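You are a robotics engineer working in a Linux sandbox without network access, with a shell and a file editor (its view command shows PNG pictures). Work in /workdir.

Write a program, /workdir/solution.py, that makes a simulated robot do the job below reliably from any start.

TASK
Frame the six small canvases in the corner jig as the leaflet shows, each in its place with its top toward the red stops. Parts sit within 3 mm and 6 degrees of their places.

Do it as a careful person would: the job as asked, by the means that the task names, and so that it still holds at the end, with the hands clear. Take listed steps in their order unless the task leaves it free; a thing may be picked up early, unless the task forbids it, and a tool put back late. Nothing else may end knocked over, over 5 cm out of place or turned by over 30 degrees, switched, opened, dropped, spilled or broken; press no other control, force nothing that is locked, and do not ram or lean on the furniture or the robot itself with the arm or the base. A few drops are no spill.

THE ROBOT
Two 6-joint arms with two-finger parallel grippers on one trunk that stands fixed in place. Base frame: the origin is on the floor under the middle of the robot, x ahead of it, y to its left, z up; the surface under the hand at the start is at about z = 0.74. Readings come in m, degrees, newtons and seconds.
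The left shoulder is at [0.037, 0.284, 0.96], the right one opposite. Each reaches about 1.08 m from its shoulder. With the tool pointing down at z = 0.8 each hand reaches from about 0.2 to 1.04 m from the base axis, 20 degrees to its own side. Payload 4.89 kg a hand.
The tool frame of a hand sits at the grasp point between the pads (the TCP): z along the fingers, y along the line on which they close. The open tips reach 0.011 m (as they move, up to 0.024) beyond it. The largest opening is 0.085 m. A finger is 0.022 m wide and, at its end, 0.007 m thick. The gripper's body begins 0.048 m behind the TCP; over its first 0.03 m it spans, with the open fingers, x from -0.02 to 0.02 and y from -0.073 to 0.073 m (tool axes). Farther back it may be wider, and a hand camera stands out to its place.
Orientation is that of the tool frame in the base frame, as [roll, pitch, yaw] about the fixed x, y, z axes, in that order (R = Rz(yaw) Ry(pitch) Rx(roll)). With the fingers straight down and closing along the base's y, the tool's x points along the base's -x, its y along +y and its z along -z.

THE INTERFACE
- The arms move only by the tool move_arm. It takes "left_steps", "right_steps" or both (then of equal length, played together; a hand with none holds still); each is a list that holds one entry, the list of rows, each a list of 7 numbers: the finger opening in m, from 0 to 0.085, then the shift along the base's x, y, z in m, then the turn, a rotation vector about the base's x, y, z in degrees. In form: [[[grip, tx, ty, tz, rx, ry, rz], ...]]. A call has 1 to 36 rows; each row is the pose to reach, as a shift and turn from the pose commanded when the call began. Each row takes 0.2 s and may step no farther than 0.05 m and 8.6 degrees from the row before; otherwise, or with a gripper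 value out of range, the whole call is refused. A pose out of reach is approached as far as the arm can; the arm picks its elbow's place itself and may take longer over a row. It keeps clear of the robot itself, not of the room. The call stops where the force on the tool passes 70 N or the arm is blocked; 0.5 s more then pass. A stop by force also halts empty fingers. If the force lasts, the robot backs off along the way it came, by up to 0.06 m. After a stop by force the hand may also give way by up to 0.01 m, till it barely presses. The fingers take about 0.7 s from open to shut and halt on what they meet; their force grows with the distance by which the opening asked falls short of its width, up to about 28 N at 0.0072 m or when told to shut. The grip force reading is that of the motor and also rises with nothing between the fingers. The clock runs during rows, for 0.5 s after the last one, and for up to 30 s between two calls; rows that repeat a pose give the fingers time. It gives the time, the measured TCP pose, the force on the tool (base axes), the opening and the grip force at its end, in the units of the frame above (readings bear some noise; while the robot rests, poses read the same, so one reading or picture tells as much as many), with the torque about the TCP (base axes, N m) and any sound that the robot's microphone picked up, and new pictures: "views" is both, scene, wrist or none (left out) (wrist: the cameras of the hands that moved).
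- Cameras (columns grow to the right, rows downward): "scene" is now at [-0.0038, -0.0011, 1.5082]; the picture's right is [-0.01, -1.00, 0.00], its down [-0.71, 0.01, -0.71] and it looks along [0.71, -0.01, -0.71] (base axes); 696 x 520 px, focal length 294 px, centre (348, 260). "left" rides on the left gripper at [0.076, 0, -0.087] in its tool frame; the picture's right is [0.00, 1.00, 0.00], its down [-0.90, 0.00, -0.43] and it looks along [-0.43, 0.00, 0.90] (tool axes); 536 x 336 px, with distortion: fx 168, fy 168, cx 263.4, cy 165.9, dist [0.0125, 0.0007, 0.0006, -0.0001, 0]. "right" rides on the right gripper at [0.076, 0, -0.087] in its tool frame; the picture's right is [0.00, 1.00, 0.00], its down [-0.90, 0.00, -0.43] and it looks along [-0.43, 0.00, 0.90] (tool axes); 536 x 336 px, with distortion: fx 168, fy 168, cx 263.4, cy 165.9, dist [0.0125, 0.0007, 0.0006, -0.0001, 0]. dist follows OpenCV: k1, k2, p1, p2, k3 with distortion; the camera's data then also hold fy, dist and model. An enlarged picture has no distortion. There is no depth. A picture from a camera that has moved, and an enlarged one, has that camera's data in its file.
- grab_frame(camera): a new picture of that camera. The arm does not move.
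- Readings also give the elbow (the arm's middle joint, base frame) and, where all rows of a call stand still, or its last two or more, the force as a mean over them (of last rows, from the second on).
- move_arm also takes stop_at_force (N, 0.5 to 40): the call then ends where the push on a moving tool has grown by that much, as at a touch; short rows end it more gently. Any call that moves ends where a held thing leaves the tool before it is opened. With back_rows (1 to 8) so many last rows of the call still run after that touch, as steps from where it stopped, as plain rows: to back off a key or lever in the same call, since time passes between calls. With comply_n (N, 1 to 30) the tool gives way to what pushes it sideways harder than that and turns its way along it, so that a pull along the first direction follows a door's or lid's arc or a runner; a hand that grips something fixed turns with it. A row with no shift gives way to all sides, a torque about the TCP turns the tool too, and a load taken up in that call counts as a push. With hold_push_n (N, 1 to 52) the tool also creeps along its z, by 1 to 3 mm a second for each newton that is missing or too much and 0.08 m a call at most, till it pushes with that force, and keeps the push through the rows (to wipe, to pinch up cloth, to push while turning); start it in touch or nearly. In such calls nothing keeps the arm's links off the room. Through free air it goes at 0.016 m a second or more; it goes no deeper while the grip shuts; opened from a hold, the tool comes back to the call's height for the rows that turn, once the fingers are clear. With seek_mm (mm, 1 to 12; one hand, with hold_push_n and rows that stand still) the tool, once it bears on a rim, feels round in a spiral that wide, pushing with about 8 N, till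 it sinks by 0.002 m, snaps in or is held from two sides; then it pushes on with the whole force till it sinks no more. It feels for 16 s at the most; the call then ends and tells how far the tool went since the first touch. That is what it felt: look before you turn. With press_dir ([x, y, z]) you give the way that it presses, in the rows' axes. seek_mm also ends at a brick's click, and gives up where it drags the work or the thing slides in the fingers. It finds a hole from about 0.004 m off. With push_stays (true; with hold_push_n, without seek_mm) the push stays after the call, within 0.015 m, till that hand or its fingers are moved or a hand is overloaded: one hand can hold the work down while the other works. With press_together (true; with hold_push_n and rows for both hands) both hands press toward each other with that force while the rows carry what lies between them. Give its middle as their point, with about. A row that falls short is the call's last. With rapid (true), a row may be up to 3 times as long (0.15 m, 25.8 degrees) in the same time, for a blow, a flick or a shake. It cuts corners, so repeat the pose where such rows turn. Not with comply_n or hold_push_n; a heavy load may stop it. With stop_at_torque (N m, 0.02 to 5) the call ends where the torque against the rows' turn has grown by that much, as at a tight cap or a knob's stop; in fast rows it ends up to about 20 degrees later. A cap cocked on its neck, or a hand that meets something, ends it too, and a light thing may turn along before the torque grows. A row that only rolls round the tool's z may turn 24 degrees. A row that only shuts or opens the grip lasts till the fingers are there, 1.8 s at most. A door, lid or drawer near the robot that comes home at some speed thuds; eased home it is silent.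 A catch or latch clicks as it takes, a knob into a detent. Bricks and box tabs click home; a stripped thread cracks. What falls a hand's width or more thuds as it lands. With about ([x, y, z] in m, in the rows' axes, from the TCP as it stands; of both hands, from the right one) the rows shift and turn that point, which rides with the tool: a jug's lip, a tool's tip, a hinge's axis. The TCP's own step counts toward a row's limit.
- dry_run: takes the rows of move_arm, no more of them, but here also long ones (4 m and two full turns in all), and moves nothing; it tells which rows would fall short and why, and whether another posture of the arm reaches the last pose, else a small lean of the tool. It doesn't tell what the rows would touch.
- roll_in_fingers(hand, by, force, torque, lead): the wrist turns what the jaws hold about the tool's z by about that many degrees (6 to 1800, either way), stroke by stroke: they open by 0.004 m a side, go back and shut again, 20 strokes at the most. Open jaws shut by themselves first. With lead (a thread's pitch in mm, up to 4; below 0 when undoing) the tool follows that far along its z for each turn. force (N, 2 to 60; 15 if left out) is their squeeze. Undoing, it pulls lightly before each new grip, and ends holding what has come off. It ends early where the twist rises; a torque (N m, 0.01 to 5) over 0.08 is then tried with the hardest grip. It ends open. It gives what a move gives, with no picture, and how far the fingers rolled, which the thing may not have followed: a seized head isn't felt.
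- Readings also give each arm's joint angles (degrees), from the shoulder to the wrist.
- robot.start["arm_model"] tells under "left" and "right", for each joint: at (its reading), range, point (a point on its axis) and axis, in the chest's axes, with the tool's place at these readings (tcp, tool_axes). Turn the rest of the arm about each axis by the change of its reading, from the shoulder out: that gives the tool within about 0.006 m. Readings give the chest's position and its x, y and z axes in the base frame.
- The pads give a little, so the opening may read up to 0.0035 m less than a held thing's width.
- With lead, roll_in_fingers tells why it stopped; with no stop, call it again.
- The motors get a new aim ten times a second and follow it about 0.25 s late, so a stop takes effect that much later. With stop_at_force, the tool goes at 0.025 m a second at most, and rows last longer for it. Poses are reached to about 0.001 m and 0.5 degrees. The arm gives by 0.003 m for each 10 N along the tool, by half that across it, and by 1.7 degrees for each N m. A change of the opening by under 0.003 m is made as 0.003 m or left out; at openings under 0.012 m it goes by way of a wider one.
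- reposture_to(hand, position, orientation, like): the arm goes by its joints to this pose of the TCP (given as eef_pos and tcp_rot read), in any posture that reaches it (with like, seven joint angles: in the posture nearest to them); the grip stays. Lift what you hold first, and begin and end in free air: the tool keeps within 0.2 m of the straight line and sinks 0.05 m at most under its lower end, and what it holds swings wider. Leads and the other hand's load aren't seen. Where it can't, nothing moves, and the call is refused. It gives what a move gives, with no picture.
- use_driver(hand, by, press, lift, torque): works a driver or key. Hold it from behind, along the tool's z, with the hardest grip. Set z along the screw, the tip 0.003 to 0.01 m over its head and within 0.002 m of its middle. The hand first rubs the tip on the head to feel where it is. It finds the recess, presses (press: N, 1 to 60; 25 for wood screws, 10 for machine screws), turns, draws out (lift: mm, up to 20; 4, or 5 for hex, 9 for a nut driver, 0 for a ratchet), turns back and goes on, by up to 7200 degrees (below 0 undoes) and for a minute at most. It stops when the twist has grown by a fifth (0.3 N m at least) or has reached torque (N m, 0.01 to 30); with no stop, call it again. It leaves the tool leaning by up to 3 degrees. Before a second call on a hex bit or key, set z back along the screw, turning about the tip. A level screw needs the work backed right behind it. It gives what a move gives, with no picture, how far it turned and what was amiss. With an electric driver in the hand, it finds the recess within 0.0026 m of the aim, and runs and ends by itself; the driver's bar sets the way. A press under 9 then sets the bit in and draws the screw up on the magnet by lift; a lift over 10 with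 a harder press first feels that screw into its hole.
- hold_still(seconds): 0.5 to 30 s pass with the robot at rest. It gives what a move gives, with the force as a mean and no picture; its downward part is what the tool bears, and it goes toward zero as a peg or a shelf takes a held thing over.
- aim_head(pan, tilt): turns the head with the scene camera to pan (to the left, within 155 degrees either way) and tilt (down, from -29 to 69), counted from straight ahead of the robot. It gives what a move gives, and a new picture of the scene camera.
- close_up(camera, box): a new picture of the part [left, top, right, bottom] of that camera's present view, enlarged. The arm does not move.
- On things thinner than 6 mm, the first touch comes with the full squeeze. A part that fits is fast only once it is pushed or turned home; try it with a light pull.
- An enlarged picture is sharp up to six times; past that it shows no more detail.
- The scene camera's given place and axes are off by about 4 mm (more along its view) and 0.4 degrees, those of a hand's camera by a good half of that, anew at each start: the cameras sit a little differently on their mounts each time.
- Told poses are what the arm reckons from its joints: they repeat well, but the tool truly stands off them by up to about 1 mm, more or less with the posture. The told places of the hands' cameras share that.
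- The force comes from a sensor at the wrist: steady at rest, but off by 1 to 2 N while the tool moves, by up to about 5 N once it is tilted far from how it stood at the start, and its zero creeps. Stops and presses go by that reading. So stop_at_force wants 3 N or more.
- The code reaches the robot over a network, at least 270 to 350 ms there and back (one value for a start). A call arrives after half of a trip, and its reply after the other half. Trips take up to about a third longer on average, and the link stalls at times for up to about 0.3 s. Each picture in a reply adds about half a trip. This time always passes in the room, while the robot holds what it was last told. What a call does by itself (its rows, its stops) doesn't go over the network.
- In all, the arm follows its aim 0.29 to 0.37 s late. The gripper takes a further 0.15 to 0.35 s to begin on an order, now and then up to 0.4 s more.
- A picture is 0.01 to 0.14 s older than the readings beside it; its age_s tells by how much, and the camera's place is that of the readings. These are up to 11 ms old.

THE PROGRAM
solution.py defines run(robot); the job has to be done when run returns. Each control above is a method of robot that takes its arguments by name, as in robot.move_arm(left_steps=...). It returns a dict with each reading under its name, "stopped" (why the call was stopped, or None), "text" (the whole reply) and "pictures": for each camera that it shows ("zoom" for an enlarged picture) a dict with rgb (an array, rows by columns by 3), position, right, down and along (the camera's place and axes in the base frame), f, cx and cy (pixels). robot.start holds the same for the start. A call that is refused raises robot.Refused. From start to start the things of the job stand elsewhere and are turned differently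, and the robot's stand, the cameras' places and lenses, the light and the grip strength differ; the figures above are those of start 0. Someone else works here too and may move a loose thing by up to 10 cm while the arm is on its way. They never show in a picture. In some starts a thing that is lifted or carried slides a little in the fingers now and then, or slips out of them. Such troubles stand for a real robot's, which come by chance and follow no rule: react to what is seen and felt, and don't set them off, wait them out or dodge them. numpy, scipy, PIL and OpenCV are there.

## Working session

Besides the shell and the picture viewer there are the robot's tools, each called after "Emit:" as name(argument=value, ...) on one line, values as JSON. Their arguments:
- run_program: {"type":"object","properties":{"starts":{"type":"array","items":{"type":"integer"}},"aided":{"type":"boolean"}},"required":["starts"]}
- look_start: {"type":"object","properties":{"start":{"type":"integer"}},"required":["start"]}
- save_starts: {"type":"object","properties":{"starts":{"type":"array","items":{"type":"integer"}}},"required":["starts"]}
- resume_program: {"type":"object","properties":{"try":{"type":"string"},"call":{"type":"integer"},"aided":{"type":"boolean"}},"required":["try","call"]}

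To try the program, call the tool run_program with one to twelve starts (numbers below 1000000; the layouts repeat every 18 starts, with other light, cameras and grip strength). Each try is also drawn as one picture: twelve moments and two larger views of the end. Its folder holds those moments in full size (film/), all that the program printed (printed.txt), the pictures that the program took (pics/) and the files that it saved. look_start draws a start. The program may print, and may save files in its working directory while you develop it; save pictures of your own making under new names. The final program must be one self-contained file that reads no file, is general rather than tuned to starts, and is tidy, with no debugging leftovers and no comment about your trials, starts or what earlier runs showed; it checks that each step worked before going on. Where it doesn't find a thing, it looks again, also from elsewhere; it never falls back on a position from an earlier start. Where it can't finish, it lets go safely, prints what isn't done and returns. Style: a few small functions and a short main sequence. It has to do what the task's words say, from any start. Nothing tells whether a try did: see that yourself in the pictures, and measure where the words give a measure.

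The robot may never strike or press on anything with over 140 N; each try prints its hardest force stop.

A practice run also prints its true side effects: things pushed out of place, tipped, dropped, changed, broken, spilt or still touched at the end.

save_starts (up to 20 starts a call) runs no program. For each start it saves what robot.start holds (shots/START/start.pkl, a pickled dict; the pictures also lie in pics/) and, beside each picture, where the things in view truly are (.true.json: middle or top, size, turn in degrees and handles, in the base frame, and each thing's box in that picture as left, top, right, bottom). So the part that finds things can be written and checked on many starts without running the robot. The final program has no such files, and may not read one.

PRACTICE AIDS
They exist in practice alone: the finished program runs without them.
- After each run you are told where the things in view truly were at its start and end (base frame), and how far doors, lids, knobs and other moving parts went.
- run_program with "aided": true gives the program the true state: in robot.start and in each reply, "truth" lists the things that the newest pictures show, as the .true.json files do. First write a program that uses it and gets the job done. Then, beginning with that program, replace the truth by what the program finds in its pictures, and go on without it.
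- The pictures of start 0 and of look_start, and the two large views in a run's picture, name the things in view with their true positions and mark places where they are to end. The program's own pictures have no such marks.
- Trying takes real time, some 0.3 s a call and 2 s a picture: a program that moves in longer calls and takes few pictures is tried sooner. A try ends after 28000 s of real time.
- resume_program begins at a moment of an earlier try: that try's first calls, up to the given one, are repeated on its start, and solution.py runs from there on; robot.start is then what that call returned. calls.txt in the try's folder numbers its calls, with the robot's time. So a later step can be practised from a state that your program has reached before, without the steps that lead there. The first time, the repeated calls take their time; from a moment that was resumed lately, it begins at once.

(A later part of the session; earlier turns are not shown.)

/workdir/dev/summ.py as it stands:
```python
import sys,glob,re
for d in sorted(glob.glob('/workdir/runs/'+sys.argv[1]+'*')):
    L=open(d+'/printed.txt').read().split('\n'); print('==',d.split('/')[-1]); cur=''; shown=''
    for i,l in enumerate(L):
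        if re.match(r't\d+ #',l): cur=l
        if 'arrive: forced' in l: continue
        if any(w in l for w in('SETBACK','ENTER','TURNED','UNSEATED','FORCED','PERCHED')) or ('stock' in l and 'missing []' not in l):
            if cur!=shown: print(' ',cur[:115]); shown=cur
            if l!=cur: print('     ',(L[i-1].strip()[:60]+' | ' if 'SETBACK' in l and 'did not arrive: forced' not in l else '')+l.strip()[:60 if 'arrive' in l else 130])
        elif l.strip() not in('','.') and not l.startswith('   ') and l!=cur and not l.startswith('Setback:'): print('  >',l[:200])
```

```bash
cd /workdir/dev; cat p1_shapes.py p3_arm.py
```

```text
"""Frames six small canvases in the corner jig, in the order of the leaflet.

The head camera finds the parts. Each is then measured by a hand camera, picked up,
measured again in the fingers over its seat, lowered until it bears, and checked.
Poses are 4 x 4 matrices in the base frame, in metres; outlines are given in mm.
"""
import functools
import itertools
from collections import Counter, namedtuple
from dataclasses import dataclass

import cv2
import numpy as np
from scipy import fft, ndimage, optimize
from scipy.spatial.transform import Rotation

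MM = 0.001
DEG = np.pi / 180
TABLE_Z = 0.74
TABLE_DEPTH = 0.59
PLATE = 0.009
HOVER = 0.045
BORDER = 0.05
ATTEMPTS = 6


class Setback(Exception):
    """A step did not work, but may be tried anew."""


# ---------------------------------------------------------------- geometry

def pose(x=0.0, y=0.0, z=0.0, yaw=0.0):
    """A level pose; yaw in degrees."""
    c, s = np.cos(yaw * DEG), np.sin(yaw * DEG)
    return np.array([[c, -s, 0, x], [s, c, 0, y], [0, 0, 1, z], [0, 0, 0, 1.0]])


def turn(x=0.0, y=0.0, z=0.0):
    """A rotation vector in degrees, as a pose."""
    return twist([0, 0, 0, x * DEG, y * DEG, z * DEG])


def twist(step):
    """A shift followed by a rotation vector in radians, as a pose."""
    result = pose(*step[:3])
    result[:3, :3] = cv2.Rodrigues(np.array(step[3:], float))[0]
    return result


def untwist(T):
    return np.r_[T[:3, 3], Rotation.from_matrix(T[:3, :3]).as_rotvec()]


def raised(at, height):
    return pose(z=height) @ at


def inv(T):
    return np.linalg.inv(T)


def apply(T, points):
    return np.asarray(points) @ T[:3, :3].T + T[:3, 3]


def yaw_of(T):
    return np.arctan2(T[1, 0], T[0, 0]) / DEG


def tilt_of(T):
    return np.arccos(np.clip(T[2, 2], -1, 1)) / DEG


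def distance(A, B):
    return np.linalg.norm((A - B)[:3, 3])


def angle_between(A, B):
    return np.arccos(np.clip((np.sum(A[:3, :3] * B[:3, :3]) - 1) / 2, -1, 1)) / DEG


def wrap(degrees):
    return (degrees + 180) % 360 - 180


def unit(vectors):
    return vectors / (np.linalg.norm(vectors, axis=-1, keepdims=True) + 1e-12)


def cross(a, b):
    return np.array([a[1] * b[2] - a[2] * b[1], a[2] * b[0] - a[0] * b[2], a[0] * b[1] - a[1] * b[0]])


def plane(xs, ys, z):
    """A level grid of points; rows go with x, columns with y."""
    return np.stack(np.broadcast_arrays(xs[:, None], ys, z), -1)


def leeway(x=0.0, y=0.0, z=0.0, rx=0.0, ry=0.0, rz=0.0):
    """How far a pose may be off along and about its axes, given in mm and degrees."""
    return np.array([x * MM, y * MM, z * MM, rx * DEG, ry * DEG, rz * DEG])


# ---------------------------------------------------------------- shapes

def rectangle(half_x, half_y, x=0.0, y=0.0):
    return np.array([[1, 1], [-1, 1], [-1, -1], [1, -1]]) * [half_x, half_y] + np.array([x, y], float)


def circle(radius, x, y):
    angles = np.arange(16) * np.pi / 8
    return np.c_[np.cos(angles), np.sin(angles)] * radius + [x, y]


def inset(outline, by):
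    sides = unit(np.roll(outline, -1, 0) - outline)
    inward = np.sign(cv2.contourArea(np.float32(outline), True)) * sides[:, ::-1] * [-1, 1]
    before = np.roll(inward, 1, 0)
    return outline + by * (inward + before) / (1 + np.sum(inward * before, 1))[:, None]


def prism(outline, bottom, top):
    return [(outline, bottom), (outline, top)]


class Shape:
    """A solid made of lofts, each a list of (outline, height) rings."""

    def __init__(self, *lofts, spacing=2.0):
        edges, self.faces, self.spacing = [], [], spacing * MM
        for loft in lofts:
            rings = [np.c_[outline, np.full(len(outline), z)] * MM for outline, z in loft]
            self.faces += [rings[0], rings[-1]]
            for ring in rings:
                edges += zip(ring, np.roll(ring, -1, 0))
            for low, high in zip(rings, rings[1:]):
                self.faces += list(np.stack([low, np.roll(low, -1, 0), np.roll(high, -1, 0), high], 1))
                if len(low) < 16:
                    edges += zip(low, high)
        self.points, self.tangents = sample_edges(edges, self.spacing)
        self.corners = np.unique(np.vstack(self.faces), axis=0)
        self.triangles = np.array([f[[0, i, i + 1]] for f in self.faces for i in range(1, len(f) - 1)])
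        self.face_starts = np.cumsum([0] + [len(f) - 2 for f in self.faces[:-1]])

    def hides(self, points, eye):
        """Which points lie behind the solid, seen from the eye (all in its own frame)."""
        a, b, c = np.float32(self.triangles - eye).transpose(1, 0, 2)
        rays = np.float32(points - eye)
        u, v, w = rays @ np.cross(a, b).T, rays @ np.cross(b, c).T, rays @ np.cross(c, a).T
        share = np.sum(a * np.cross(b, c), 1) / (u + v + w + 1e-20)
        limit = 1 - 0.3 * MM / np.linalg.norm(rays, axis=1, keepdims=True)
        hits = (np.sign(u) == np.sign(v)) & (np.sign(u) == np.sign(w)) & (share > 0) & (share < limit)
        return np.logical_xor.reduceat(hits, self.face_starts, axis=1).any(1)


def sample_edges(edges, spacing):
    points, tangents = [], []
    for a, b in edges:
        count = max(1, round(np.linalg.norm(b - a) / spacing))
        points.append(a + np.outer((np.arange(count) + 0.5) / count, b - a))
        tangents.append(np.tile(unit(b - a), (count, 1)))
    return np.vstack(points), np.vstack(tangents)


# A grip: its place across the part (mm), the direction across the jaws' line of closing (degrees), the
# width between the jaws (mm), the tips' height (mm) for seating the part (None if it cannot be seated
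# so), at the lowest and at the highest, how far the jaws may stand askew to the part's sides (degrees),
# and the angles by which one finger may stand lower than the other where the room is tight.
Grip = namedtuple("Grip", "y yaw width height lowest highest skew cants", defaults=[()])


@dataclass(eq=False)
class Kind:
    """A kind of part. It looks alike after a turn by period degrees. The hull holds all that stands
    out, gripped is its shape between the jaws, and these close by squeeze (mm) beyond its width."""
    name: str
    shape: Shape
    period: int = 180
    grips: tuple = ()
    most_lean: int = 54
    squeeze: float = 8
    hull: Shape = None
    gripped: Shape = None

    def __post_init__(self):
        self.hull, self.gripped = self.hull or self.shape, self.gripped or self.shape


@dataclass(eq=False)
class Seat:
    """A place in the jig, the seats of the parts that make that place, and how far above it the jaws let go."""
    kind: Kind
    at: np.ndarray
    supports: tuple = ()
    motif: str = None
    drop: float = 0.0

    @property
    def name(self):
        return f"{self.motif} canvas" if self.motif else self.kind.name

    def takes(self, part):
        return part.kind is self.kind and part.motif == self.motif

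    def goals(self, jig):
        either_way = self.kind in (KEY, BATTEN) or self.motif == "zebra"
        return [jig @ self.at @ pose(yaw=yaw) for yaw in ((0, 180) if either_way else (0,))]


def bar_kind(name, half_length, pegs):
    along, into = np.array([-1, -1]) / 2 ** 0.5, np.array([-1, 1]) / 2 ** 0.5
    notch = np.array([half_length - 30, -8]) + np.array(
        [-4.3 * along, -7.0 * along + 12.2 * into, 7.0 * along + 12.2 * into, 4.3 * along])
    end = np.vstack([[half_length - 10, 12], notch, [half_length - 44, -22]])
    flange = np.vstack([end, end[::-1] * [-1, 1]])
    rim = np.array([[half_length, 22], [-half_length, 22], [10 - half_length, 12], [half_length - 10, 12]])
    pins = [[(circle(3, x, -3), 8), (circle(3, x, -3), 13), (circle(2, x, -3), 15.5)] for x in pegs]
    shape = Shape(prism(flange, 0, 8), prism(rim, 0, 24), *pins, spacing=2.5)
    return Kind(name, shape, 360, (Grip(17, 0, 10, 11, 10, 16, 0),), most_lean=36)


def key_kind():
    bow = np.array([[12, 6.8], [0, 4.05], [-12, 6.8], [-12, -6.8], [0, -4.05], [12, -6.8]])
    shape = Shape([(inset(bow, 1.3), 0), (bow, 1.3), (bow, 13.7), (inset(bow, 1.3), 15)], spacing=0.8)
    grips = Grip(0, 0, 13.6, 7, 2.5, 10, 50, (8, 16, 24)), Grip(0, 90, 24, None, 2.5, 10, 10, (8, 14))
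    return Kind("bow tie key", shape, grips=grips)


def batten_kind():
    strip, pads = rectangle(103, 12), [rectangle(14.7, 24.7, x) for x in (-66, 0, 66)]
    holes = [[(circle(3.6, x, 0), 8)] for x in (-92, 92)]
    blocks = [[(pad, 8), (pad, 14), (inset(pad, 1.5), 16)] for pad in pads]
    shape = Shape(prism(strip, 0, 8), *blocks, *holes, spacing=2.5)
    return Kind("batten", shape, grips=(Grip(0, 0, 49.4, 4, 2.5, 9, 10), Grip(0, 90, 29.4, 9.2, 9, 9, 0)), most_lean=36)


def canvas_kind():
    face = rectangle(25, 35)
    grips = Grip(0, 90, 50, 4, 2.5, 8, 30, (4, 7)), Grip(0, 0, 70, None, 2.5, 8, 10, (3, 5))
    hull = Shape(prism(face, 0, 15), prism(rectangle(20, 30), 0, 22))
    return Kind("canvas", Shape(prism(face, 0, 14), spacing=1.5), grips=grips, squeeze=3.3, hull=hull,
                gripped=Shape(prism(face - np.sign(face) * [0.5, 0], 0, 14), spacing=1.5))


def jig_kind():
    """The origin lies on the plate, x points to the red stops."""
    plate, label = rectangle(124, 140), rectangle(5.6, 30, 115.3)
    corner = np.array([[0, 0], [0, -40], [14, -40], [14, 14], [-40, 14], [-40, 0]]) + [101.6, 117.6]
    stops = [corner * signs for signs in itertools.product((1, -1), repeat=2)]
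    blocks = [[(stop, 0), (stop, 8.7), (inset(stop, 1.5), 12)] for stop in stops]
    shape = Shape(prism(plate, -PLATE / MM, 0), [(label, 0)], *blocks, spacing=3)
    return Kind("jig", shape)


def tip_reach(opening):
    """How far the finger tips lie beyond the TCP."""
    return np.interp(opening / MM, [14, 30, 50, 70, 85], [24.1, 23.5, 20.8, 16.2, 11]) * MM


def finger_pads(opening):
    tip, half = tip_reach(opening) / MM, opening / MM / 2
    pads = [rectangle(11, 3.3, 0, side * (half + 3.3)) for side in (1, -1)]
    return [[(pad, tip - 37.6), (pad, tip - 3.2), (pad * [0.7, 1], tip)] for pad in pads]


@functools.lru_cache(maxsize=None)
def gripper_shape(opening):
    """Fingers and palm in the tool frame."""
    tip, half = tip_reach(opening) / MM, opening / MM / 2
    links = [[(rectangle(20, 30, 0, side * 43), -70), (rectangle(14, 14, 0, side * (half + 14)), tip - 40),
              (rectangle(7.5, 4.5, 0, side * (half + 6)), tip - 14)] for side in (1, -1)]
    palm = prism(rectangle(20, 40), -78, -48), prism(rectangle(38, 40), -120, -78)
    return Shape(*finger_pads(opening), *links, *palm, spacing=4)


LONG_BAR = bar_kind("long bar", 116.8, [])
SHORT_BAR = bar_kind("short bar", 100.8, [-42, 42])
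KEY, BATTEN, CANVAS, JIG = key_kind(), batten_kind(), canvas_kind(), jig_kind()
KEY_MIDDLE = pose(z=7.5 * MM)
# The wrist, the camera and the box across from it, in the tool frame.
WRIST = Shape(prism(circle(42, 0, 0)[::2], -300, -100), prism(rectangle(18, 16, 78), -115, -80),
              prism(rectangle(12, 22, -43), -125, -85), spacing=8)
# The leaflet leans back; its origin is the middle of its foot.
LEAFLET = Shape([(rectangle(0.5, 210), 0), (rectangle(0.5, 210, 151), 262)], spacing=6)
LEAFLET_SHADE = Shape([(rectangle(0.5, 217, -6), -10), (rectangle(0.5, 217, 155), 269)], spacing=100)

# The leaflet's steps. The rows of canvases are listed from left to right.
LONG_SEATS = {x: Seat(LONG_BAR, pose(x * 0.079, 0, 0, -90 * x)) for x in (1, -1)}
SHORT_SEATS = {y: Seat(SHORT_BAR, pose(0, y * 0.095, 0, 90 - 90 * y)) for y in (1, -1)}
KEY_SEATS = [Seat(KEY, pose(x * 0.071, y * 0.087, 0, -45 * x * y), (LONG_SEATS[x], SHORT_SEATS[y]), drop=4 * MM)
             for x in (1, -1) for y in (1, -1)]
BATTEN_SEATS = {x: Seat(BATTEN, pose(x * 0.042, 0, 0.008, 90), tuple(SHORT_SEATS.values())) for x in (1, -1)}
ROWS = [[Seat(CANVAS, pose(x * 0.042, y, 0.016, -90), (BATTEN_SEATS[x],), motif, drop=3 * MM)
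         for y, motif in zip((0.066, 0, -0.066), motifs)]
        for x, motifs in ((1, ("dandelion", "zebra", "ladybird")), (-1, ("leopard", "ginkgo", "knot")))]
STEPS = [list(LONG_SEATS.values()), list(SHORT_SEATS.values()), KEY_SEATS, list(BATTEN_SEATS.values()), *ROWS]
SEATS = [seat for step in STEPS for seat in step]

# ---------------------------------------------------------------- the arms

def tool_pose(position, yaw, lean=0.0):
    """Fingers down; at yaw 0 the camera is toward the robot, and a positive lean raises it."""
    return pose(*position, yaw) @ turn(y=180 + lean)


class Camera:
    """The mount is the camera's pose on what carries it: a hand's tool or, for the head, the base."""

    def __init__(self, robot, name, picture, carrier=np.eye(4)):
        self.robot, self.name, self.whole = robot, name, View(picture, told_pose(picture))
        self.mount = inv(carrier) @ self.whole.camera

    def enlarge(self, points, carrier=np.eye(4), tiles=1):
        """Enlarged pictures that, side by side, show the points."""
        self.whole.camera, size = carrier @ self.mount, self.whole.size
        pixels = np.clip(self.whole.project(points), 0, size)
        extent = np.ptp(pixels, axis=0) / [tiles, 1]
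        half = size * np.clip(np.max((extent + 8) / size), 1 / 6, 1) / 2
        middles = [np.clip(pixels.min(0) + extent * [tile + 0.5, 0.5], half, size - half) for tile in range(tiles)]
        boxes = [np.rint(np.r_[middle - half, middle + half]).astype(int).tolist() for middle in middles]
        return [self.robot.close_up(camera=self.name, box=box)["pictures"]["zoom"] for box in boxes]

    def calibrate(self, view, shape, at, span):
        """Corrects the mount, and the view, by a shape whose pose is known."""
        seen, score = fit(view, shape, at, span, pivot=inv(at) @ view.camera)
        if score < 0.3:
            raise Setback(f"the {self.name} camera could not be checked")
        change = inv(view.camera) @ at @ inv(seen) @ view.camera
        self.mount, view.camera = self.mount @ change, view.camera @ change


# What a hand holds: the part, its pose in the tool frame, and the opening at which the jaws let go of it.
Load = namedtuple("Load", "part in_hand opening")


class Arm:
    REACH, ROLL_LIMIT = 0.808, 168

    def __init__(self, robot, side):
        self.robot, self.side, self.sign = robot, side, 1 if side == "right" else -1
        self.base = np.array([0.06, -0.42 * self.sign, 0.96])
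        self.note(robot.start)
        self.camera = Camera(robot, side, robot.start["pictures"][side], self.tool)
        self.home = tool_pose((0.5, -0.28, 1.27) if side == "right" else (0.45, 0.4, 1.27), 0)
        self.asked, self.load = 0.085, None

    def note(self, reply):
        self.tool = pose(*reply[self.side + "_eef_pos"])
        self.tool[:3, :3] = Rotation.from_euler("xyz", reply[self.side + "_tcp_rot"], degrees=True).as_matrix()
        self.opening = reply[self.side + "_gripper_width"]

    def held(self):
        return self.tool @ self.load.in_hand

    def wrist(self, position, axis):
        """The forearm's end, and the tool's x axis at no roll, for a TCP and a direction of the fingers."""
        centre = position - 0.242 * axis
        x, y, _ = centre - self.base
        heading = np.arctan2(y, x) - self.sign * np.arcsin(0.134 / max(np.hypot(x, y), 0.2))
        across = np.array([-np.sin(heading), np.cos(heading), 0])
        inward = unit(cross(across, axis))
        return centre + 0.1 * inward - 0.127 * self.sign * across, inward

    def coordinates(self, tool):
        """TCP, direction of the fingers, and the roll of the last joint."""
        inward = self.wrist(tool[:3, 3], tool[:3, 2])[1]
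        return np.r_[tool[:3, 3], tool[:3, 2], np.arctan2(-inward @ tool[:3, 1], inward @ tool[:3, 0]) / DEG]

    def tool_at(self, coordinates):
        position, axis, roll = coordinates[:3], unit(coordinates[3:6]), coordinates[6]
        inward, tool = self.wrist(position, axis)[1], pose(*position)
        tool[:3, :3] = np.c_[inward, cross(axis, inward), axis]
        return tool @ pose(yaw=roll)

    def reaches(self, tool):
        forearm = self.wrist(tool[:3, 3], tool[:3, 2])[0]
        return (0.2 < np.linalg.norm(forearm - self.base) < self.REACH
                and abs(self.coordinates(tool)[6]) < self.ROLL_LIMIT)

    def path(self, stations, stride=0.04):
        """Poses along straight lines through the stations, with the last joint kept within its range."""
        poses = []
        for a, b in zip(stations, stations[1:]):
            start, end = self.coordinates(a), self.coordinates(b)
            for count in itertools.count(int(np.linalg.norm((end - start)[:3]) / stride) + 1):
                leg = [self.tool_at(c) for c in np.linspace(start, end, count + 1)]
                if all(angle_between(p, q) < 8.2 for p, q in zip(leg, leg[1:])):
                    break
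            poses += leg[1:]
        return poses

    def play(self, poses, **guard):
        """Goes through the poses; tells why it was stopped on the way, if it was."""
        for first in range(0, len(poses), 36):
            rows = [[self.asked, *(at - self.tool)[:3, 3], *untwist(at @ inv(self.tool))[3:] / DEG]
                    for at in poses[first:first + 36]]
            reply = self.robot.move_arm(**{self.side + "_steps": [np.array(rows).tolist()]}, **guard)
            self.note(reply)
            if reply["stopped"]:
                return reply["stopped"]
        return None

    def move(self, *stations, stride=0.04):
        stopped = self.play(self.path([self.tool, *stations], stride))
        if stopped or distance(self.tool, stations[-1]) > 0.01:
            raise Setback(f"the {self.side} arm did not arrive: {stopped or 'it fell short'}")

    def feel(self, *stations, stride, force):
        return self.play(self.path([self.tool, *stations], stride), stop_at_force=force)

    def set_jaws(self, opening):
        self.asked = min(opening, 0.085) if opening > 0.012 else 0.0
        return self.play([self.tool] * 2)

    def grip(self, opening):
        """Begins anew if the closing is cut short, as it is when a part shifts between the jaws."""
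        wide = self.asked
        for _ in range(4):
            if not self.set_jaws(opening):
                return
            self.set_jaws(wide)

    def look(self, points):
        self.note(self.robot.hold_still(seconds=0.5))
        view = View(self.camera.enlarge(points, self.tool)[0], self.tool @ self.camera.mount)
        view.blockers = [(gripper_shape(round(self.opening, 3)), self.tool)]
        return view
```

```bash
cd /workdir/dev; python3 summ.py 027_start34 | cut -c1-175 | head -70; ls /workdir/runs/027_start34 | head; cat dbg.py
```

```text
== 027_start34
  t36 #21 long bar left from [0.598, -0.044] w 10 lean 0 skew 0 cant 0 to [-0.079, 0.0]  
      FORCED at [-0.096, 0.0, 0.079]
  t79 #40 long bar left from [0.62, -0.042] w 10 lean 0 skew 0 cant 0 to [-0.079, 0.0]  
      #48 guard None z 0.8198 [0.4, 0.4, -0.4]  the held thing lef | SETBACK the left arm did not arrive: stopped in row 4 (left 
  t118 #57 long bar right from [0.599, -0.041] w 10 lean 0 skew 0 cant 0 to [-0.079, 0.0]  
      FORCED at [-0.125, 0.021, 0.077]
  t159 #76 long bar right from [0.614, -0.041] w 10 lean 0 skew 0 cant 0 to [-0.079, 0.0]  
      FORCED at [-0.096, 0.0, 0.081]
      stock 15 missing ['long bar'] 0.12
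  t610 #223 long bar right from [0.715, -0.305] w 10 lean 0 skew 0 cant 0 to [0.079, 0.0]  
      fit60 put_in 0.63 [-0.1 0.3 0.4|0.7 -0.0 0.0] f203 | SETBACK no long bar was found within reach
      stock 14 missing ['long bar'] 0.12
      fit112 STRAY long bar 0.28 at [0.732, 0.637, 0.74] around [0 | SETBACK no long bar was found within reach
      stock 14 missing ['long bar'] 0.12
      fit158 STRAY long bar 0.29 at [0.579, 0.346, 0.749] around [ | SETBACK no long bar was found within reach
      stock 14 missing ['long bar'] 0.12
      fit209 STRAY long bar 0.28 at [0.746, 0.645, 0.74] around [0 | SETBACK no long bar was found within reach
      stock 14 missing ['long bar'] 0.13
      fit257 STRAY long bar 0.27 at [0.733, 0.637, 0.736] around [ | SETBACK no long bar was found within reach
      stock 14 missing ['long bar'] 0.13
      fit303 STRAY long bar 0.31 at [0.579, 0.347, 0.748] around [ | SETBACK no long bar was found within reach
      stock 14 missing ['long bar'] 0.12
      fit352 STRAY long bar 0.27 at [0.732, 0.637, 0.739] around [ | SETBACK no long bar was found within reach
  > Not in the frame: long bar, short bar, short bar, bow tie key, bow tie key, bow tie key, bow tie key, batten, batten, dandelion canvas, zebra canvas, ladybird canvas, leop
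  > VERDICT [('long bar', [0.639, -0.063, 0.764], -90.0), ('short bar', [0.705, 0.139, 0.752], -4.0), ('short bar', [0.715, -0.371, 0.752], 0.0), ('bow tie key', [0.603, -0.24
  > JIG [0.7652, -0.1054, 0.7487] -0.13 t 3100.3 cpu 1153
bench.pkl
calls.txt
film
film.png
fit001.jpg
fit002.jpg
fit003.jpg
fit004.jpg
fit005.jpg
fit006.jpg

# ================= debug hooks
import pickle, sys, time, traceback, random
np.set_printoptions(suppress=True, precision=2, linewidth=200)
DBG={'n':0,'t':0,'views':[],'truth':{}}
def _fmt(T):
    e=untwist(T); return '[%.1f %.1f %.1f|%.1f %.1f %.1f]'%(*(e[:3]*1000),*(e[3:]/DEG))
class Spy:
    def __init__(s,r): s.r=r; s.start=r.start; s.Refused=r.Refused; s.calls=0
    def __getattr__(s,name):
        def f(**k):
            r=getattr(s.r,name)(**k); s.calls+=1; DBG['reply']=r; DBG['t']=r.get('t',DBG['t'])
            if r.get('truth') and r.get('pictures'): DBG['last']=r['truth']
            if name=='move_arm' and (r['stopped'] or 'stop_at_force' in k or 'hold_push_n' in k):
                side='left' if 'left_steps' in k else 'right'
                print('   #%d'%s.calls,'SEEK' if 'seek_mm' in k else 'guard',k.get('stop_at_force'),'z %.4f'%r[side+'_eef_pos'][2],r[side+'_force'],str(r['stopped']).split(':',1)[-1][:40] if r['stopped'] else '', [l[-70:] for l in r['text'].split('\n') if 'sound' in l.lower() or 'heard' in l.lower() or 'first touch' in l] or '')
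            return r
        return f
_fit=fit
def _draw(view,shape,at,blockers=()):
    DBG['n']+=1
    img=(np.clip(view.rgb/255.*1.2,0,1)**.8*255).astype(np.uint8).copy()
    k=2 if img.shape[1]<700 else 1
    img=cv2.resize(img,None,fx=k,fy=k,interpolation=cv2.INTER_CUBIC)
    p=apply(at,shape.points); p=p[view.shows(p,[(shape,at),*blockers])]
    for x,y in (view.project(p)+.5)*k-.5: cv2.circle(img,(int(x*8+.5),int(y*8+.5)),7,(0,255,0),-1,cv2.LINE_AA,3)
    cv2.imwrite('fit%03d.jpg'%DBG['n'],img[:,:,::-1],[cv2.IMWRITE_JPEG_QUALITY,80])
def fit(view,shape,guess,span,blockers=(),pivot=np.eye(4)):
    at,sc=_fit(view,shape,guess,span,blockers,pivot)
    F=sys._getframe(1); names=[]
    while F and len(names)<4: names.append(F.f_code.co_name); F=F.f_back
    who=next(n for n in names if n!='measure' and n[0]!='<')
    if who not in('find_parts','find_stray','find_jig'):
        _draw(view,shape,at,blockers); print('   fit%d'%DBG['n'],who,'%.2f'%sc,_fmt(inv(guess)@at),'f%d'%view.f)
    return at,sc
def _truth_near(at,kind):
    T=[t for t in DBG.get('last') or [] if 'centre' in t and kind.name.split()[0] in t['name'] and kind.name.split()[-1] in t['name']]
    if not T: return ''
    c=apply(at,(kind.shape.corners.min(0)+kind.shape.corners.max(0))/2); t=min(T,key=lambda t:np.linalg.norm(c-t['centre']))
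    return 'truth %s off %s yaw %s/%d tilt %s/%d'%(t['centre'],((c-t['centre'])*1000).round(),t['yaw'],yaw_of(at),t.get('tilt'),tilt_of(at))
_stray=find_stray
def find_stray(view,kind,around,cr):
    t0=time.process_time(); at,sc=_stray(view,kind,around,cr); _draw(view,kind.shape,at)
    print('   fit%d STRAY'%DBG['n'],kind.name,'%.2f'%sc,'at',at[:3,3].round(3).tolist(),'around',around[:2].round(2).tolist(),_truth_near(at,kind))
    K={id(k.shape):k.name for k in (LONG_BAR,SHORT_BAR,KEY,BATTEN,CANVAS,JIG)}; b=DBG['bench']
    if len(DBG['views'])<40: DBG['views'].append(dict(n=DBG['n'],kind=kind.name,rgb=view.rgb,camera=view.camera,f=view.f,centre=view.centre,tool=view.blockers[0][1],leaflet=b.leaflet,solids=[(K[id(s)],a) for s,a in b.solids(pose(*around),reach=.4)],around=around,truth=DBG.get('last')))
    return at,sc
_enter=enter
def enter(bench,view,parts):
    _enter(bench,view,parts)
    if len(parts)==1 and sys._getframe(1).f_code.co_name!='survey': p=parts[0]; print('   ENTER',p.motif or p.kind.name,'in' if p in bench.parts else 'REJECTED','seat' if p.seat else '','flat' if p.lies_flat else 'perched',_truth_near(p.at,p.kind))
    else: print('   stock',len(parts),'missing',[k.name for k in bench.missing()],min([round(float(p.top_evidence),2) for p in parts if p.motif and p.motif!='zebra'],default=''))
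_top=read_top
def read_top(view,part):
    r=_top(view,part)
    if r and sys._getframe(1).f_code.co_name!='enter': print('   TURNED',part.motif,part.top_evidence)
    return r
_inspect=inspect
def inspect(bench):
    was=[(p,p.seat) for p in bench.parts if p.seat]; _inspect(bench)
    for p,s in was:
        if not p.seat: print('   UNSEATED',s.name)
_bi=Bench.__init__
def _bi2(s,r): _bi(s,r); DBG['bench']=s
Bench.__init__=_bi2
_next=next_move
def next_move(bench):
    DBG['bench']=bench; t0=time.process_time(); m=_next(bench)
    print('t%d #%d'%(DBG['t'],bench.robot.calls),m.part.motif or m.part.kind.name,m.arm.side,'from',m.part.at[:2,3].round(3).tolist(),'w',m.hold.grip.width,'lean',round(np.arcsin(m.hold.tool[2,0])/DEG),'skew',m.hold.skew,'cant',round(np.arcsin(m.hold.tool[2,1])/DEG),'to',(inv(bench.jig)@m.goal)[:2,3].round(3).tolist(),'' if m.seat else 'STAGE','' if m.part.lies_flat else 'PERCHED')
    return m
_jaws=Arm.set_jaws
def _sj(self,o):
    was=self.opening; r=_jaws(self,o)
    if o<was and self.load: print('   jaws %.1f asked %.1f F %.1f'%(self.opening*1000,self.asked*1000,DBG['reply'][self.side+'_grip_force']))
    return r
Arm.set_jaws=_sj
def _si(self,*a): Exception.__init__(self,*a); print('   SETBACK',*a)
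Setback.__init__=_si
def verdict(spy):
    b=DBG['bench']
    if b.jig is None: return
    T=[t for t in spy.aim_head(pan=-4,tilt=46)['truth'] if 'size' in t and 'turn' not in t and any(w in t['name'] for w in('bar','key','batten','canvas'))]
    T=list({(t['name'],tuple(t['centre'])):t for t in T}.values()); bad=[]; worst=0
    for s in SEATS:
        g=b.jig@s.at; c=g[:3,3].copy(); c[2]={LONG_BAR:.761,SHORT_BAR:.761,KEY:.7563,BATTEN:.765}.get(s.kind) or dict(dandelion=.776,ladybird=.776,knot=.775).get(s.motif,.773)
        C=[t for t in T if (s.motif or s.kind.name.split()[0]) in t['name']]
        t=min(C,key=lambda t:np.linalg.norm(c-t['centre'])) if C else None
        d=np.linalg.norm((c-t['centre'])[:2]) if t else 9
        per=180 if len(s.goals(b.jig))>1 else 360; dy=abs((t['yaw']-yaw_of(g)+per/2)%per-per/2) if t else 0
        if s.kind in(LONG_BAR,SHORT_BAR) and t: dy=abs((t['yaw']-yaw_of(g))%360-180)
        if d>.003 or dy>4 or not -.002<t['centre'][2]-c[2]<.002: bad.append((s.name,t and t['centre'],t and t['yaw']))
        else: worst=max(worst,d)
    print('VERDICT','OK' if not bad else bad[:4],'worst %.1f'%(worst*1000))
_run=run
def run(robot):
    spy=Spy(robot)
    try: _run(spy)
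    except Exception: DBG['crash']=1; traceback.print_exc(limit=-4,file=sys.stdout)
    finally:
        if robot.start.get('truth'): verdict(spy)
        pickle.dump(DBG['views'],open('views.pkl','wb'))
        if DBG['bench'].jig is not None:
            b=DBG['bench']; pickle.dump((b.low,b.high,b.jig,b.leaflet,[(p.kind.name,p.at,p.motif,SEATS.index(p.seat) if p.seat else None) for p in b.parts],[a.tool for a in b.arms]),open('bench.pkl','wb'))
            print('JIG',b.jig[:3,3].round(4).tolist(),round(yaw_of(b.jig),2),'t',DBG['t'],'cpu',round(time.process_time()))
        if 'crash' not in DBG: print(' '*2600+'.')
```

```bash
cd /workdir/dev; cat p2_vision.py; sed -n 1,200p /workdir/runs/027_start34/printed.txt | cut -c1-190 | sed -n 20,75p
```

```text
# ---------------------------------------------------------------- pictures

def told_pose(picture):
    camera = pose(*picture["position"])
    camera[:3, :3] = Rotation.from_matrix(np.c_[picture["right"], picture["down"], picture["along"]]).as_matrix()
    return camera


class View:
    """A picture without distortion, and the pose of its camera."""

    def __init__(self, picture, camera):
        self.camera, self.rgb, self.f = camera, picture["rgb"], picture["f"]
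        self.centre = np.array([picture["cx"], picture["cy"]]) - 0.5
        self.size = np.array(self.rgb.shape[1::-1])
        self.tone = cv2.GaussianBlur(np.sqrt(self.rgb + np.float32(4)), (0, 0), 0.8)
        self.blockers, self.unexplained = [], np.ones(self.rgb.shape[:2], np.float32)

    def project(self, points):
        local = apply(inv(self.camera), points)
        return local[..., :2] / np.maximum(local[..., 2:], 1e-3) * self.f + self.centre

    def shows(self, points, blockers=()):
        pixels = self.project(points)
        seen = np.all((pixels > 2) & (pixels < self.size - 3), axis=1)
        for shape, at in [*blockers, *self.blockers]:
            if seen.any():
                back = inv(at)
                seen[seen] = ~shape.hides(apply(back, points[seen]), apply(back, self.camera[:3, 3]))
        return seen

    def tones_at(self, pixels):
        return cv2.remap(self.tone, np.float32(pixels), None, cv2.INTER_LINEAR, borderMode=cv2.BORDER_REPLICATE)

    def colours_at(self, points):
        return self.tones_at(self.project(points)[None])[0] ** 2

    def weights_at(self, pixels):
        return cv2.remap(self.unexplained, np.float32(pixels), None, cv2.INTER_NEAREST)

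    def explain(self, solids):
        """From now on, the edges of these solids count for nothing."""
        for shape, at in solids:
            seen = self.shows(apply(at, shape.points), solids)
            ends = shape.points[seen, None] + shape.tangents[seen, None] * [[-shape.spacing / 2], [shape.spacing / 2]]
            width = int(2 + 2 * MM * self.f / distance(at, self.camera))
            cv2.polylines(self.unexplained, list(np.int32(np.rint(self.project(apply(at, ends))))), False, 0, width)


def stitch(tiles):
    """Joins enlarged pictures that were taken from one place into one picture."""
    f = tiles[0]["f"]
    corners = [(np.array([[0, 0], t["rgb"].shape[1::-1]]) - [t["cx"], t["cy"]]) * f / t["f"] for t in tiles]
    low, high = np.min(corners, (0, 1)), np.max(corners, (0, 1))
    rgb = np.zeros((*np.int32(high - low)[::-1], 3), np.uint8)
    for tile, (corner, _) in zip(tiles, corners):
        scale = f / tile["f"]
        matrix = np.c_[np.eye(2) * scale, corner - low + (scale - 1) / 2]
        cv2.warpAffine(tile["rgb"], matrix, rgb.shape[1::-1], rgb, cv2.INTER_CUBIC, cv2.BORDER_TRANSPARENT)
    return dict(tiles[0], rgb=rgb, cx=-low[0], cy=-low[1])


# ---------------------------------------------------------------- fitting a shape to a picture

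def edge_samples(view, shape, at, pivot, blockers):
    """Pixels on the shape's visible edges, their normals, and how a twist moves them across."""
    points = apply(at, shape.points)
    seen = view.shows(points, [(shape, at), *blockers])
    points, tangents = points[seen], shape.tangents[seen] @ at[:3, :3].T
    pixels = view.project(points)
    normals = unit(view.project(points + tangents * 1e-4) - pixels)[:, ::-1] * [-1, 1]
    moved = [view.project(apply(pivot @ twist(step) @ inv(pivot), points)) for step in np.eye(6) * 1e-5]
    return pixels, normals, np.sum((np.array(moved) - pixels) * normals, 2).T / 1e-5


def edges_across(view, pixels, normals, reach):
    """Strength (0 to 1) and exact offset of the edges within reach of each pixel, at half-pixel steps."""
    offsets = np.arange(-2 * reach - 2, 2 * reach + 3) / 2
    lines = pixels[:, None] + normals[:, None] * offsets[:, None]
    tones = sum(view.tones_at(lines + normals[:, None, ::-1] * [-s, s]) for s in (-2.4, -0.8, 0.8, 2.4)) / 4
    slope = np.linalg.norm(tones[:, 2:] - tones[:, :-2], axis=2)
    before, here, after = slope[:, :-2], slope[:, 1:-1], slope[:, 2:]
    strength = (here > before) * (here >= after) * here ** 2 / (here ** 2 + 0.4 ** 2) * view.weights_at(lines[:, 2:-2])
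    return np.float32(strength), offsets[2:-2] + 0.25 * (before - after) / (before - 2 * here + after - 1e-6)


def search_step(view, pixels, normals, jacobian, basis):
    """Tries a grid of twists within the basis; gives the best, a narrower basis and the grid's pitch."""
    _, effects, axes = np.linalg.svd(jacobian @ basis / len(pixels) ** 0.5, full_matrices=False)
    basis, pitch = basis @ axes.T, 0.4
    while np.prod(2 * np.round(effects / pitch) + 1) > 3000:
        pitch *= 1.1
    grids = [np.arange(-n, n + 1) * pitch / (e + 1e-9) for e, n in zip(effects, np.round(effects / pitch))]
    trials = np.stack(np.meshgrid(*grids), -1).reshape(-1, len(grids))
    shifts = np.float32(trials) @ np.float32(jacobian @ basis).T
    reach = int(min(np.abs(shifts).max() + 3 * pitch + 2, 250))
    width = 2 * int(2 * pitch) + 3
    strength = cv2.blur(cv2.dilate(edges_across(view, pixels, normals, reach)[0], np.ones((1, width))), (width, 1))
    columns = np.clip(np.rint(2 * (shifts + reach)), 0, 4 * reach).astype(int)
    scores = strength[np.arange(len(pixels)), columns].mean(1) - 0.005 * np.sum(trials ** 2, 1)
    return basis @ trials[scores.argmax()], basis * np.minimum(1, 3 * pitch / (effects + 1e-9)), pitch


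def fit(view, shape, guess, span, blockers=(), pivot=np.eye(4)):
    """The pose within span of the guess at which the shape's edges lie on the picture's, and a score
    from 0 to 1. The span holds along and about the pivot, a frame fixed in the shape."""
    at, basis, pitch = guess, np.diag(span)[:, span > 0], np.inf
    for _ in range(8):
        pixels, normals, jacobian = edge_samples(view, shape, at, at @ pivot, blockers)
        if len(pixels) < 12:
            return guess, 0.0
        if pitch < 0.7:
            break
        step, basis, pitch = search_step(view, pixels, normals, jacobian, basis)
        at = at @ pivot @ twist(step) @ inv(pivot)
    strength, offsets = edges_across(view, pixels, normals, 4)
    moved = untwist(inv(guess @ pivot) @ at @ pivot) / (span + 1e-9) * (span > 0)
    jacobian, step, rows = jacobian * span, np.zeros(6), np.arange(len(pixels))
    for tolerance in (1.5, 1.0, 0.7, 0.7, 0.7):
        support = strength * np.exp(-0.5 * ((offsets - (jacobian @ step)[:, None]) / tolerance) ** 2)
        best = support.argmax(1)
        weighted = jacobian.T * support[rows, best]
        step = np.linalg.solve(weighted @ jacobian + 4 * np.eye(6), weighted @ offsets[rows, best] - 4 * moved)
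    return at @ pivot @ twist(step * span) @ inv(pivot), float(support.max(1).mean())


# ---------------------------------------------------------------- finding things on the table

class Finder:
    """Slides a shape's level edges over a picture that is laid flat at the height of each."""
    CELL = 2 * MM

    def __init__(self, view, low, high):
        self.view, self.low, self.spectra = view, np.array(low), {}
        self.middle = (self.low + high) / 2
        self.size = [fft.next_fast_len(int(n)) for n in (high - self.low) / self.CELL]

    def spectrum(self, level):
        """Of the edges in a plane: complex numbers whose angle is twice that of the edge."""
        if level not in self.spectra:
            xs, ys = [a + (np.arange(2 * n) - 0.5) * self.CELL / 2 for a, n in zip(self.low, self.size)]
            pixels = self.view.project(plane(xs, ys, level * self.CELL))
            along_x, along_y = np.gradient(self.view.tones_at(pixels), axis=(0, 1))
            field = np.sum((along_x + 1j * along_y) ** 2, 2) * self.view.weights_at(pixels)
            field = (field / (np.abs(field) + 0.3 ** 2)).reshape(self.size[0], 2, -1, 2).mean((1, 3))
            self.spectra[level] = fft.fft2(np.complex64(ndimage.gaussian_filter(field, 0.7)))
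        return self.spectra[level]

    def scores(self, shape, at):
        eye = apply(inv(pose(*self.middle) @ at), self.view.camera[:3, 3])
        tangents = shape.tangents @ at[:3, :3].T
        seen = ~shape.hides(shape.points, eye) & (np.abs(tangents[:, 2]) < 0.3)
        cells = np.rint(apply(at, shape.points[seen]) / self.CELL).astype(int)
        edges, total = -(tangents[seen] @ [1, 1j, 0]) ** 2, 0
        for level in np.unique(cells[:, 2]):
            template, here = np.zeros(self.size, np.complex64), cells[:, 2] == level
            np.add.at(template, tuple((cells[here, :2] % self.size).T), edges[here])
            total = total + self.spectrum(level) * fft.fft2(template).conj()
        return fft.ifft2(total).real / len(cells)

    def candidates(self, kind, resting):
        """The likely poses of a kind, best first; resting gives its height and lean."""
        radius = np.linalg.norm(kind.shape.corners[:, :2], axis=1).max()
        best, yaws = np.full(self.size, -1.0), np.zeros(self.size)
        for yaw in np.arange(0, kind.period, 0.005 / radius / DEG):
            scores = self.scores(kind.shape, pose(yaw=yaw) @ resting)
            yaws[scores > best] = yaw
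            best = np.maximum(best, scores)
        cells = np.argwhere(best == ndimage.maximum_filter(best, 5))
        cells = cells[np.argsort(-best[tuple(cells.T)])[:1000]]
        return [pose(*(self.low + cell * self.CELL), 0, yaws[tuple(cell)]) @ resting for cell in cells]


def footprint(shape, at):
    return cv2.convexHull(np.float32(apply(at, shape.corners)[:, :2] / MM))


def overlap(outline, other):
    """The share of a footprint that another one covers."""
    return cv2.intersectConvexConvex(outline, other)[0] / cv2.contourArea(outline)


def find_table(view):
    """The corners (near right, far left) of the dark table top's part that the arms reach."""
    xs, ys = np.arange(0.25, 1.35, 2 * MM), np.arange(-0.85, 0.6, 2 * MM)
    light = view.tones_at(view.project(plane(xs, ys, TABLE_Z))).sum(2)

    def rise(lines):
        return np.diff(np.percentile(lines, 25, axis=0))
    back = np.argmax(rise(light.T[ys > 0.2]) * (xs[1:] > 0.85))
    front = np.argmax(rise(light.T[ys > -0.45]) * (np.abs(xs[back] - xs[1:] - TABLE_DEPTH) < 0.04))
    right = np.argmin(rise(light[front + 10:back - 10]) * (ys[1:] < -0.4))
    return np.array([xs[front], ys[right]]) + MM, np.array([xs[back], ys[-1]]) + MM


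def find_jig(view, low, high):
    guesses = Finder(view, low, high).candidates(JIG, pose(z=TABLE_Z + PLATE))[:2]
    at, score = max((fit(view, JIG.shape, guess, leeway(5, 5, rz=3)) for guess in guesses), key=lambda f: f[1])
    if score < 0.3:
        raise Setback("the jig is not seen")
    stops = np.array([[0.108, y, 0.012] for y in (-0.124, -0.1, 0.1, 0.124)])

    def redness(turned):
        colours = view.colours_at(apply(turned, stops))
        return np.median(colours[:, 0] / colours[:, 1])
    return max(at, at @ pose(yaw=180), key=redness)


def find_parts(view, finder, kinds, taken):
    """(kind, pose) for as many of the listed kinds as the picture shows outside the taken footprints."""
    found, taken = [], list(taken)

    def share_shown(kind, at):
        outline = footprint(kind.shape, at)
        is_free = all(overlap(outline, other) < 0.15 for other in taken)
        return is_free and view.shows(apply(at, kind.shape.points[::3])).mean()

    for group in ([LONG_BAR, SHORT_BAR, BATTEN], [CANVAS], [KEY]):
        wanted, fits = [kind for kind in kinds if kind in group], []
        for kind in filter(wanted.count, group):
            guesses = (at for at in finder.candidates(kind, pose(z=TABLE_Z)) if share_shown(kind, at) > 0.5)
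            for guess in itertools.islice(guesses, 25):
                at, score = fit(view, kind.shape, guess, leeway(6, 6, 3, rz=20 if kind is KEY else 5))
                fits.append((kind, at, score * share_shown(kind, at) ** 0.5))
        for kind, at, score in sorted(fits, key=lambda f: -f[2]):
            if score > (0.35 if kind is BATTEN else 0.46) and kind in wanted and share_shown(kind, at):
                found.append((kind, at))
                taken.append(footprint(kind.shape, at))
                wanted.remove(kind)
    return found


def resting_poses(kind):
    """Heights at which a part may have come to rest on others; a key may also lie on a side or an end."""
    rests = [np.eye(4)]
    if kind is KEY:
        rests += [pose(z=z * MM) @ tipped @ inv(KEY_MIDDLE) for z, tipped in ((6.8, turn(x=90)), (12, turn(y=90)))]
    return [raised(rest, TABLE_Z + z * MM) for rest in rests for z in (0, 9, 17, 27, 38)]


def find_stray(view, kind, around, could_rest):
    """The likeliest pose of a part near a point, however it has fallen, and its score."""
    def is_possible(at):
        return could_rest(kind, at) and view.shows(apply(at, kind.shape.points)).mean() > 0.7

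    finder, fits = Finder(view, around[:2] - 0.2, around[:2] + 0.2), [(np.eye(4), 0.0)]
    for resting in resting_poses(kind):
        for guess in itertools.islice(filter(is_possible, finder.candidates(kind, resting)), 3):
            for lean in (0, 16):
                at, score = fit(view, kind.shape, guess, leeway(4, 4, 5, lean, lean, 8))
                if angle_between(at, guess) < 35 and is_possible(at):
                    fits.append((at, score))
    return max(fits, key=lambda f: f[1])
   jaws 10.0 asked 0.0 F 41.0
   #48 guard None z 0.8198 [0.4, 0.4, -0.4]  the held thing left the tool; the comma 
   SETBACK the left arm did not arrive: stopped in row 4 (left hand): the held thing left the tool; the commanded pose is now the measured one
Setback: the left arm did not arrive: stopped in row 4 (left hand): the held thing left the tool; the commanded pose is now the measured one
   #51 guard 4 z 0.7816 [0.0, 0.0, 1.2]  the force on the tool changed by as muc 
   stock 16 missing [] 0.12
t118 #57 long bar right from [0.599, -0.041] w 10 lean 0 skew 0 cant 0 to [-0.079, 0.0]  
   fit9 sight 0.67 [0.3 0.5 1.4|0.0 0.0 0.1] f202
   #62 guard 6 z 0.7759 [0.4, 0.0, 0.3]  
   jaws 10.0 asked 0.0 F 40.8
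   FORCED at [-0.125, 0.021, 0.077]
   SETBACK the right arm did not arrive: forced
Setback: the right arm did not arrive: forced
   #70 guard 4 z 0.7878 [0.3, -0.3, 1.4]  the force on the tool changed by as muc 
   stock 16 missing [] 0.12
t159 #76 long bar right from [0.614, -0.041] w 10 lean 0 skew 0 cant 0 to [-0.079, 0.0]  
   fit10 sight 0.67 [0.3 0.4 1.4|0.0 0.0 0.0] f203
   #81 guard 6 z 0.7754 [0.1, 0.4, -0.3]  
   jaws 10.0 asked 0.0 F 40.5
   FORCED at [-0.096, 0.0, 0.081]
   SETBACK the right arm did not arrive: forced
Setback: the right arm did not arrive: forced
   #89 guard 4 z 0.7741 [0.2, 0.4, 0.6]  
   stock 15 missing ['long bar'] 0.12
   fit11 look_again 0.24 [-1.8 -2.3 1.3|21.2 5.4 0.3] f271
   fit12 STRAY long bar 0.35 at [0.602, -0.065, 0.741] around [0.67, -0.1] truth [0.639, -0.063, 0.764] off [-36.  -3. -11.] yaw -90.0/-90 tilt 47/8
   fit13 STRAY long bar 0.40 at [0.605, -0.067, 0.741] around [0.63, -0.06] truth [0.639, -0.063, 0.764] off [-35.  -4. -11.] yaw -90.0/-90 tilt 47/5
   fit14 look_again 0.32 [3.9 2.2 -13.2|7.4 10.8 0.8] f275
   fit15 look_again 0.28 [3.5 -6.6 -0.3|0.0 0.0 -2.9] f275
   fit16 STRAY long bar 0.35 at [0.643, -0.069, 0.762] around [0.63, -0.21] truth [0.639, -0.063, 0.764] off [-2. -6.  8.] yaw -90.0/89 tilt 47/27
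   fit17 STRAY long bar 0.21 at [0.848, -0.033, 0.758] around [0.78, -0.06] truth [0.639, -0.063, 0.764] off [209.  30.   6.] yaw -90.0/-89 tilt 47/3
   fit18 STRAY long bar 0.38 at [0.875, -0.049, 0.777] around [0.78, -0.21] truth [0.639, -0.063, 0.764] off [237.  16.  25.] yaw -90.0/80 tilt 47/11
   fit19 look_again 0.20 [-9.1 -13.3 -1.1|-5.9 14.6 3.8] f228
   fit20 STRAY long bar 0.41 at [0.644, -0.061, 0.758] around [0.63, 0.09] truth [0.639, -0.063, 0.764] off [-0.  2.  5.] yaw -90.0/90 tilt 47/24
   fit21 look_again 0.43 [-2.4 0.7 1.2|9.2 2.2 0.6] f295
   fit22 STRAY long bar 0.30 at [0.872, 0.033, 0.755] around [0.78, 0.09] truth [0.639, -0.063, 0.764] off [231.  97.   3.] yaw -90.0/-93 tilt 47/9
   fit23 STRAY long bar 0.24 at [0.588, -0.428, 0.767] around [0.63, -0.36] truth [0.715, -0.305, 0.752] off [-128. -126.   26.] yaw -3.0/87 tilt 0/12
   fit24 STRAY long bar 0.34 at [1.122, -0.104, 0.736] around [0.93, -0.06] truth [0.715, -0.305, 0.752] off [409. 201.  -4.] yaw -3.0/-93 tilt 0/11
   fit25 STRAY long bar 0.31 at [0.81, -0.554, 0.747] around [0.78, -0.36] truth [0.715, -0.305, 0.752] off [  94. -251.    7.] yaw -3.0/3 tilt 0/6
   fit26 STRAY long bar 0.28 at [0.871, -0.113, 0.758] around [0.93, -0.21] truth [0.639, -0.063, 0.764] off [231. -50.   6.] yaw -90.0/-93 tilt 47/5
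   fit27 STRAY long bar 0.27 at [0.885, -0.008, 0.759] around [0.93, 0.09] truth [0.639, -0.063, 0.764] off [246.  55.   7.] yaw -90.0/88 tilt 47/0
   fit28 STRAY long bar 0.25 at [0.583, 0.072, 0.773] around [0.63, 0.24] truth [0.639, -0.063, 0.764] off [-53. 136.  21.] yaw -90.0/-89 tilt 47/12
   fit29 STRAY long bar 0.25 at [1.106, -0.38, 0.74] around [0.93, -0.36] truth [0.715, -0.305, 0.752] off [391. -75.  -0.] yaw -3.0/-90 tilt 0/0
   fit30 STRAY long bar 0.14 at [0.741, 0.15, 0.755] around [0.78, 0.24] truth [0.639, -0.063, 0.764] off [102. 213.   3.] yaw -90.0/176 tilt 47/0
   fit31 STRAY long bar 0.30 at [0.675, -0.562, 0.74] around [0.63, -0.51] truth [0.715, -0.305, 0.752] off [ -40. -257.    0.] yaw -3.0/0 tilt 0/0
   fit32 STRAY long bar 0.30 at [0.847, -0.553, 0.756] around [0.78, -0.51] truth [0.715, -0.305, 0.752] off [ 132. -248.   16.] yaw -3.0/0 tilt 0/0
   fit33 STRAY long bar 0.42 at [1.113, 0.29, 0.752] around [0.93, 0.24] truth [0.639, -0.063, 0.764] off [477. 352.  -1.] yaw -90.0/96 tilt 47/17
   fit34 look_again 0.49 [-5.5 -1.3 -9.9|-0.3 1.1 1.3] f295
   fit35 look_again 0.26 [1.5 -5.3 1.5|0.0 0.0 -7.9] f295
   fit36 STRAY long bar 0.51 at [1.124, -0.389, 0.735] around [0.93, -0.51] truth [0.715, -0.305, 0.752] off [408. -84.  -5.] yaw -3.0/90 tilt 0/1
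   fit37 look_again 0.48 [3.4 -7.4 -1.8|2.9 -5.4 7.6] f275
   fit38 look_again 0.18 [5.6 7.2 -2.2|0.0 0.0 -4.4] f275
   fit39 STRAY long bar 0.23 at [0.581, 0.38, 0.749] around [0.63, 0.39] truth [0.639, -0.063, 0.764] off [-57. 444.  -3.] yaw -90.0/90 tilt 47/5
   fit40 STRAY long bar 0.20 at [0.737, 0.53, 0.738] around [0.78, 0.39] truth [0.639, -0.063, 0.764] off [ 98. 594. -14.] yaw -90.0/178 tilt 47/6
   fit41 STRAY long bar 0.38 at [1.116, 0.321, 0.756] around [1.08, 0.24] truth [0.639, -0.063, 0.764] off [477. 384.   4.] yaw -90.0/89 tilt 47/0
   fit42 look_again 0.66 [1.1 -0.8 -27.1|37.7 0.1 -1.2] f275
```

```bash
cd /workdir/dev; cat show.py; python3 show.py 027_start34 0.55 12 16 20 21
```

```text
import sys,glob; from util import *
d=sorted(glob.glob('/workdir/runs/'+sys.argv[1]+'*'))[-1]; n=sys.argv[3:]
ims=[cv2.imread(f'{d}/fit{int(i):03d}.jpg')[:,:,::-1] for i in n]
ims=[cv2.resize(i,None,fx=800/i.shape[1],fy=800/i.shape[1],interpolation=cv2.INTER_AREA) for i in ims]
grid(ims,2 if len(n)<=4 else 3,'/tmp/g.png',labels=n,sc=float(sys.argv[2]))
```

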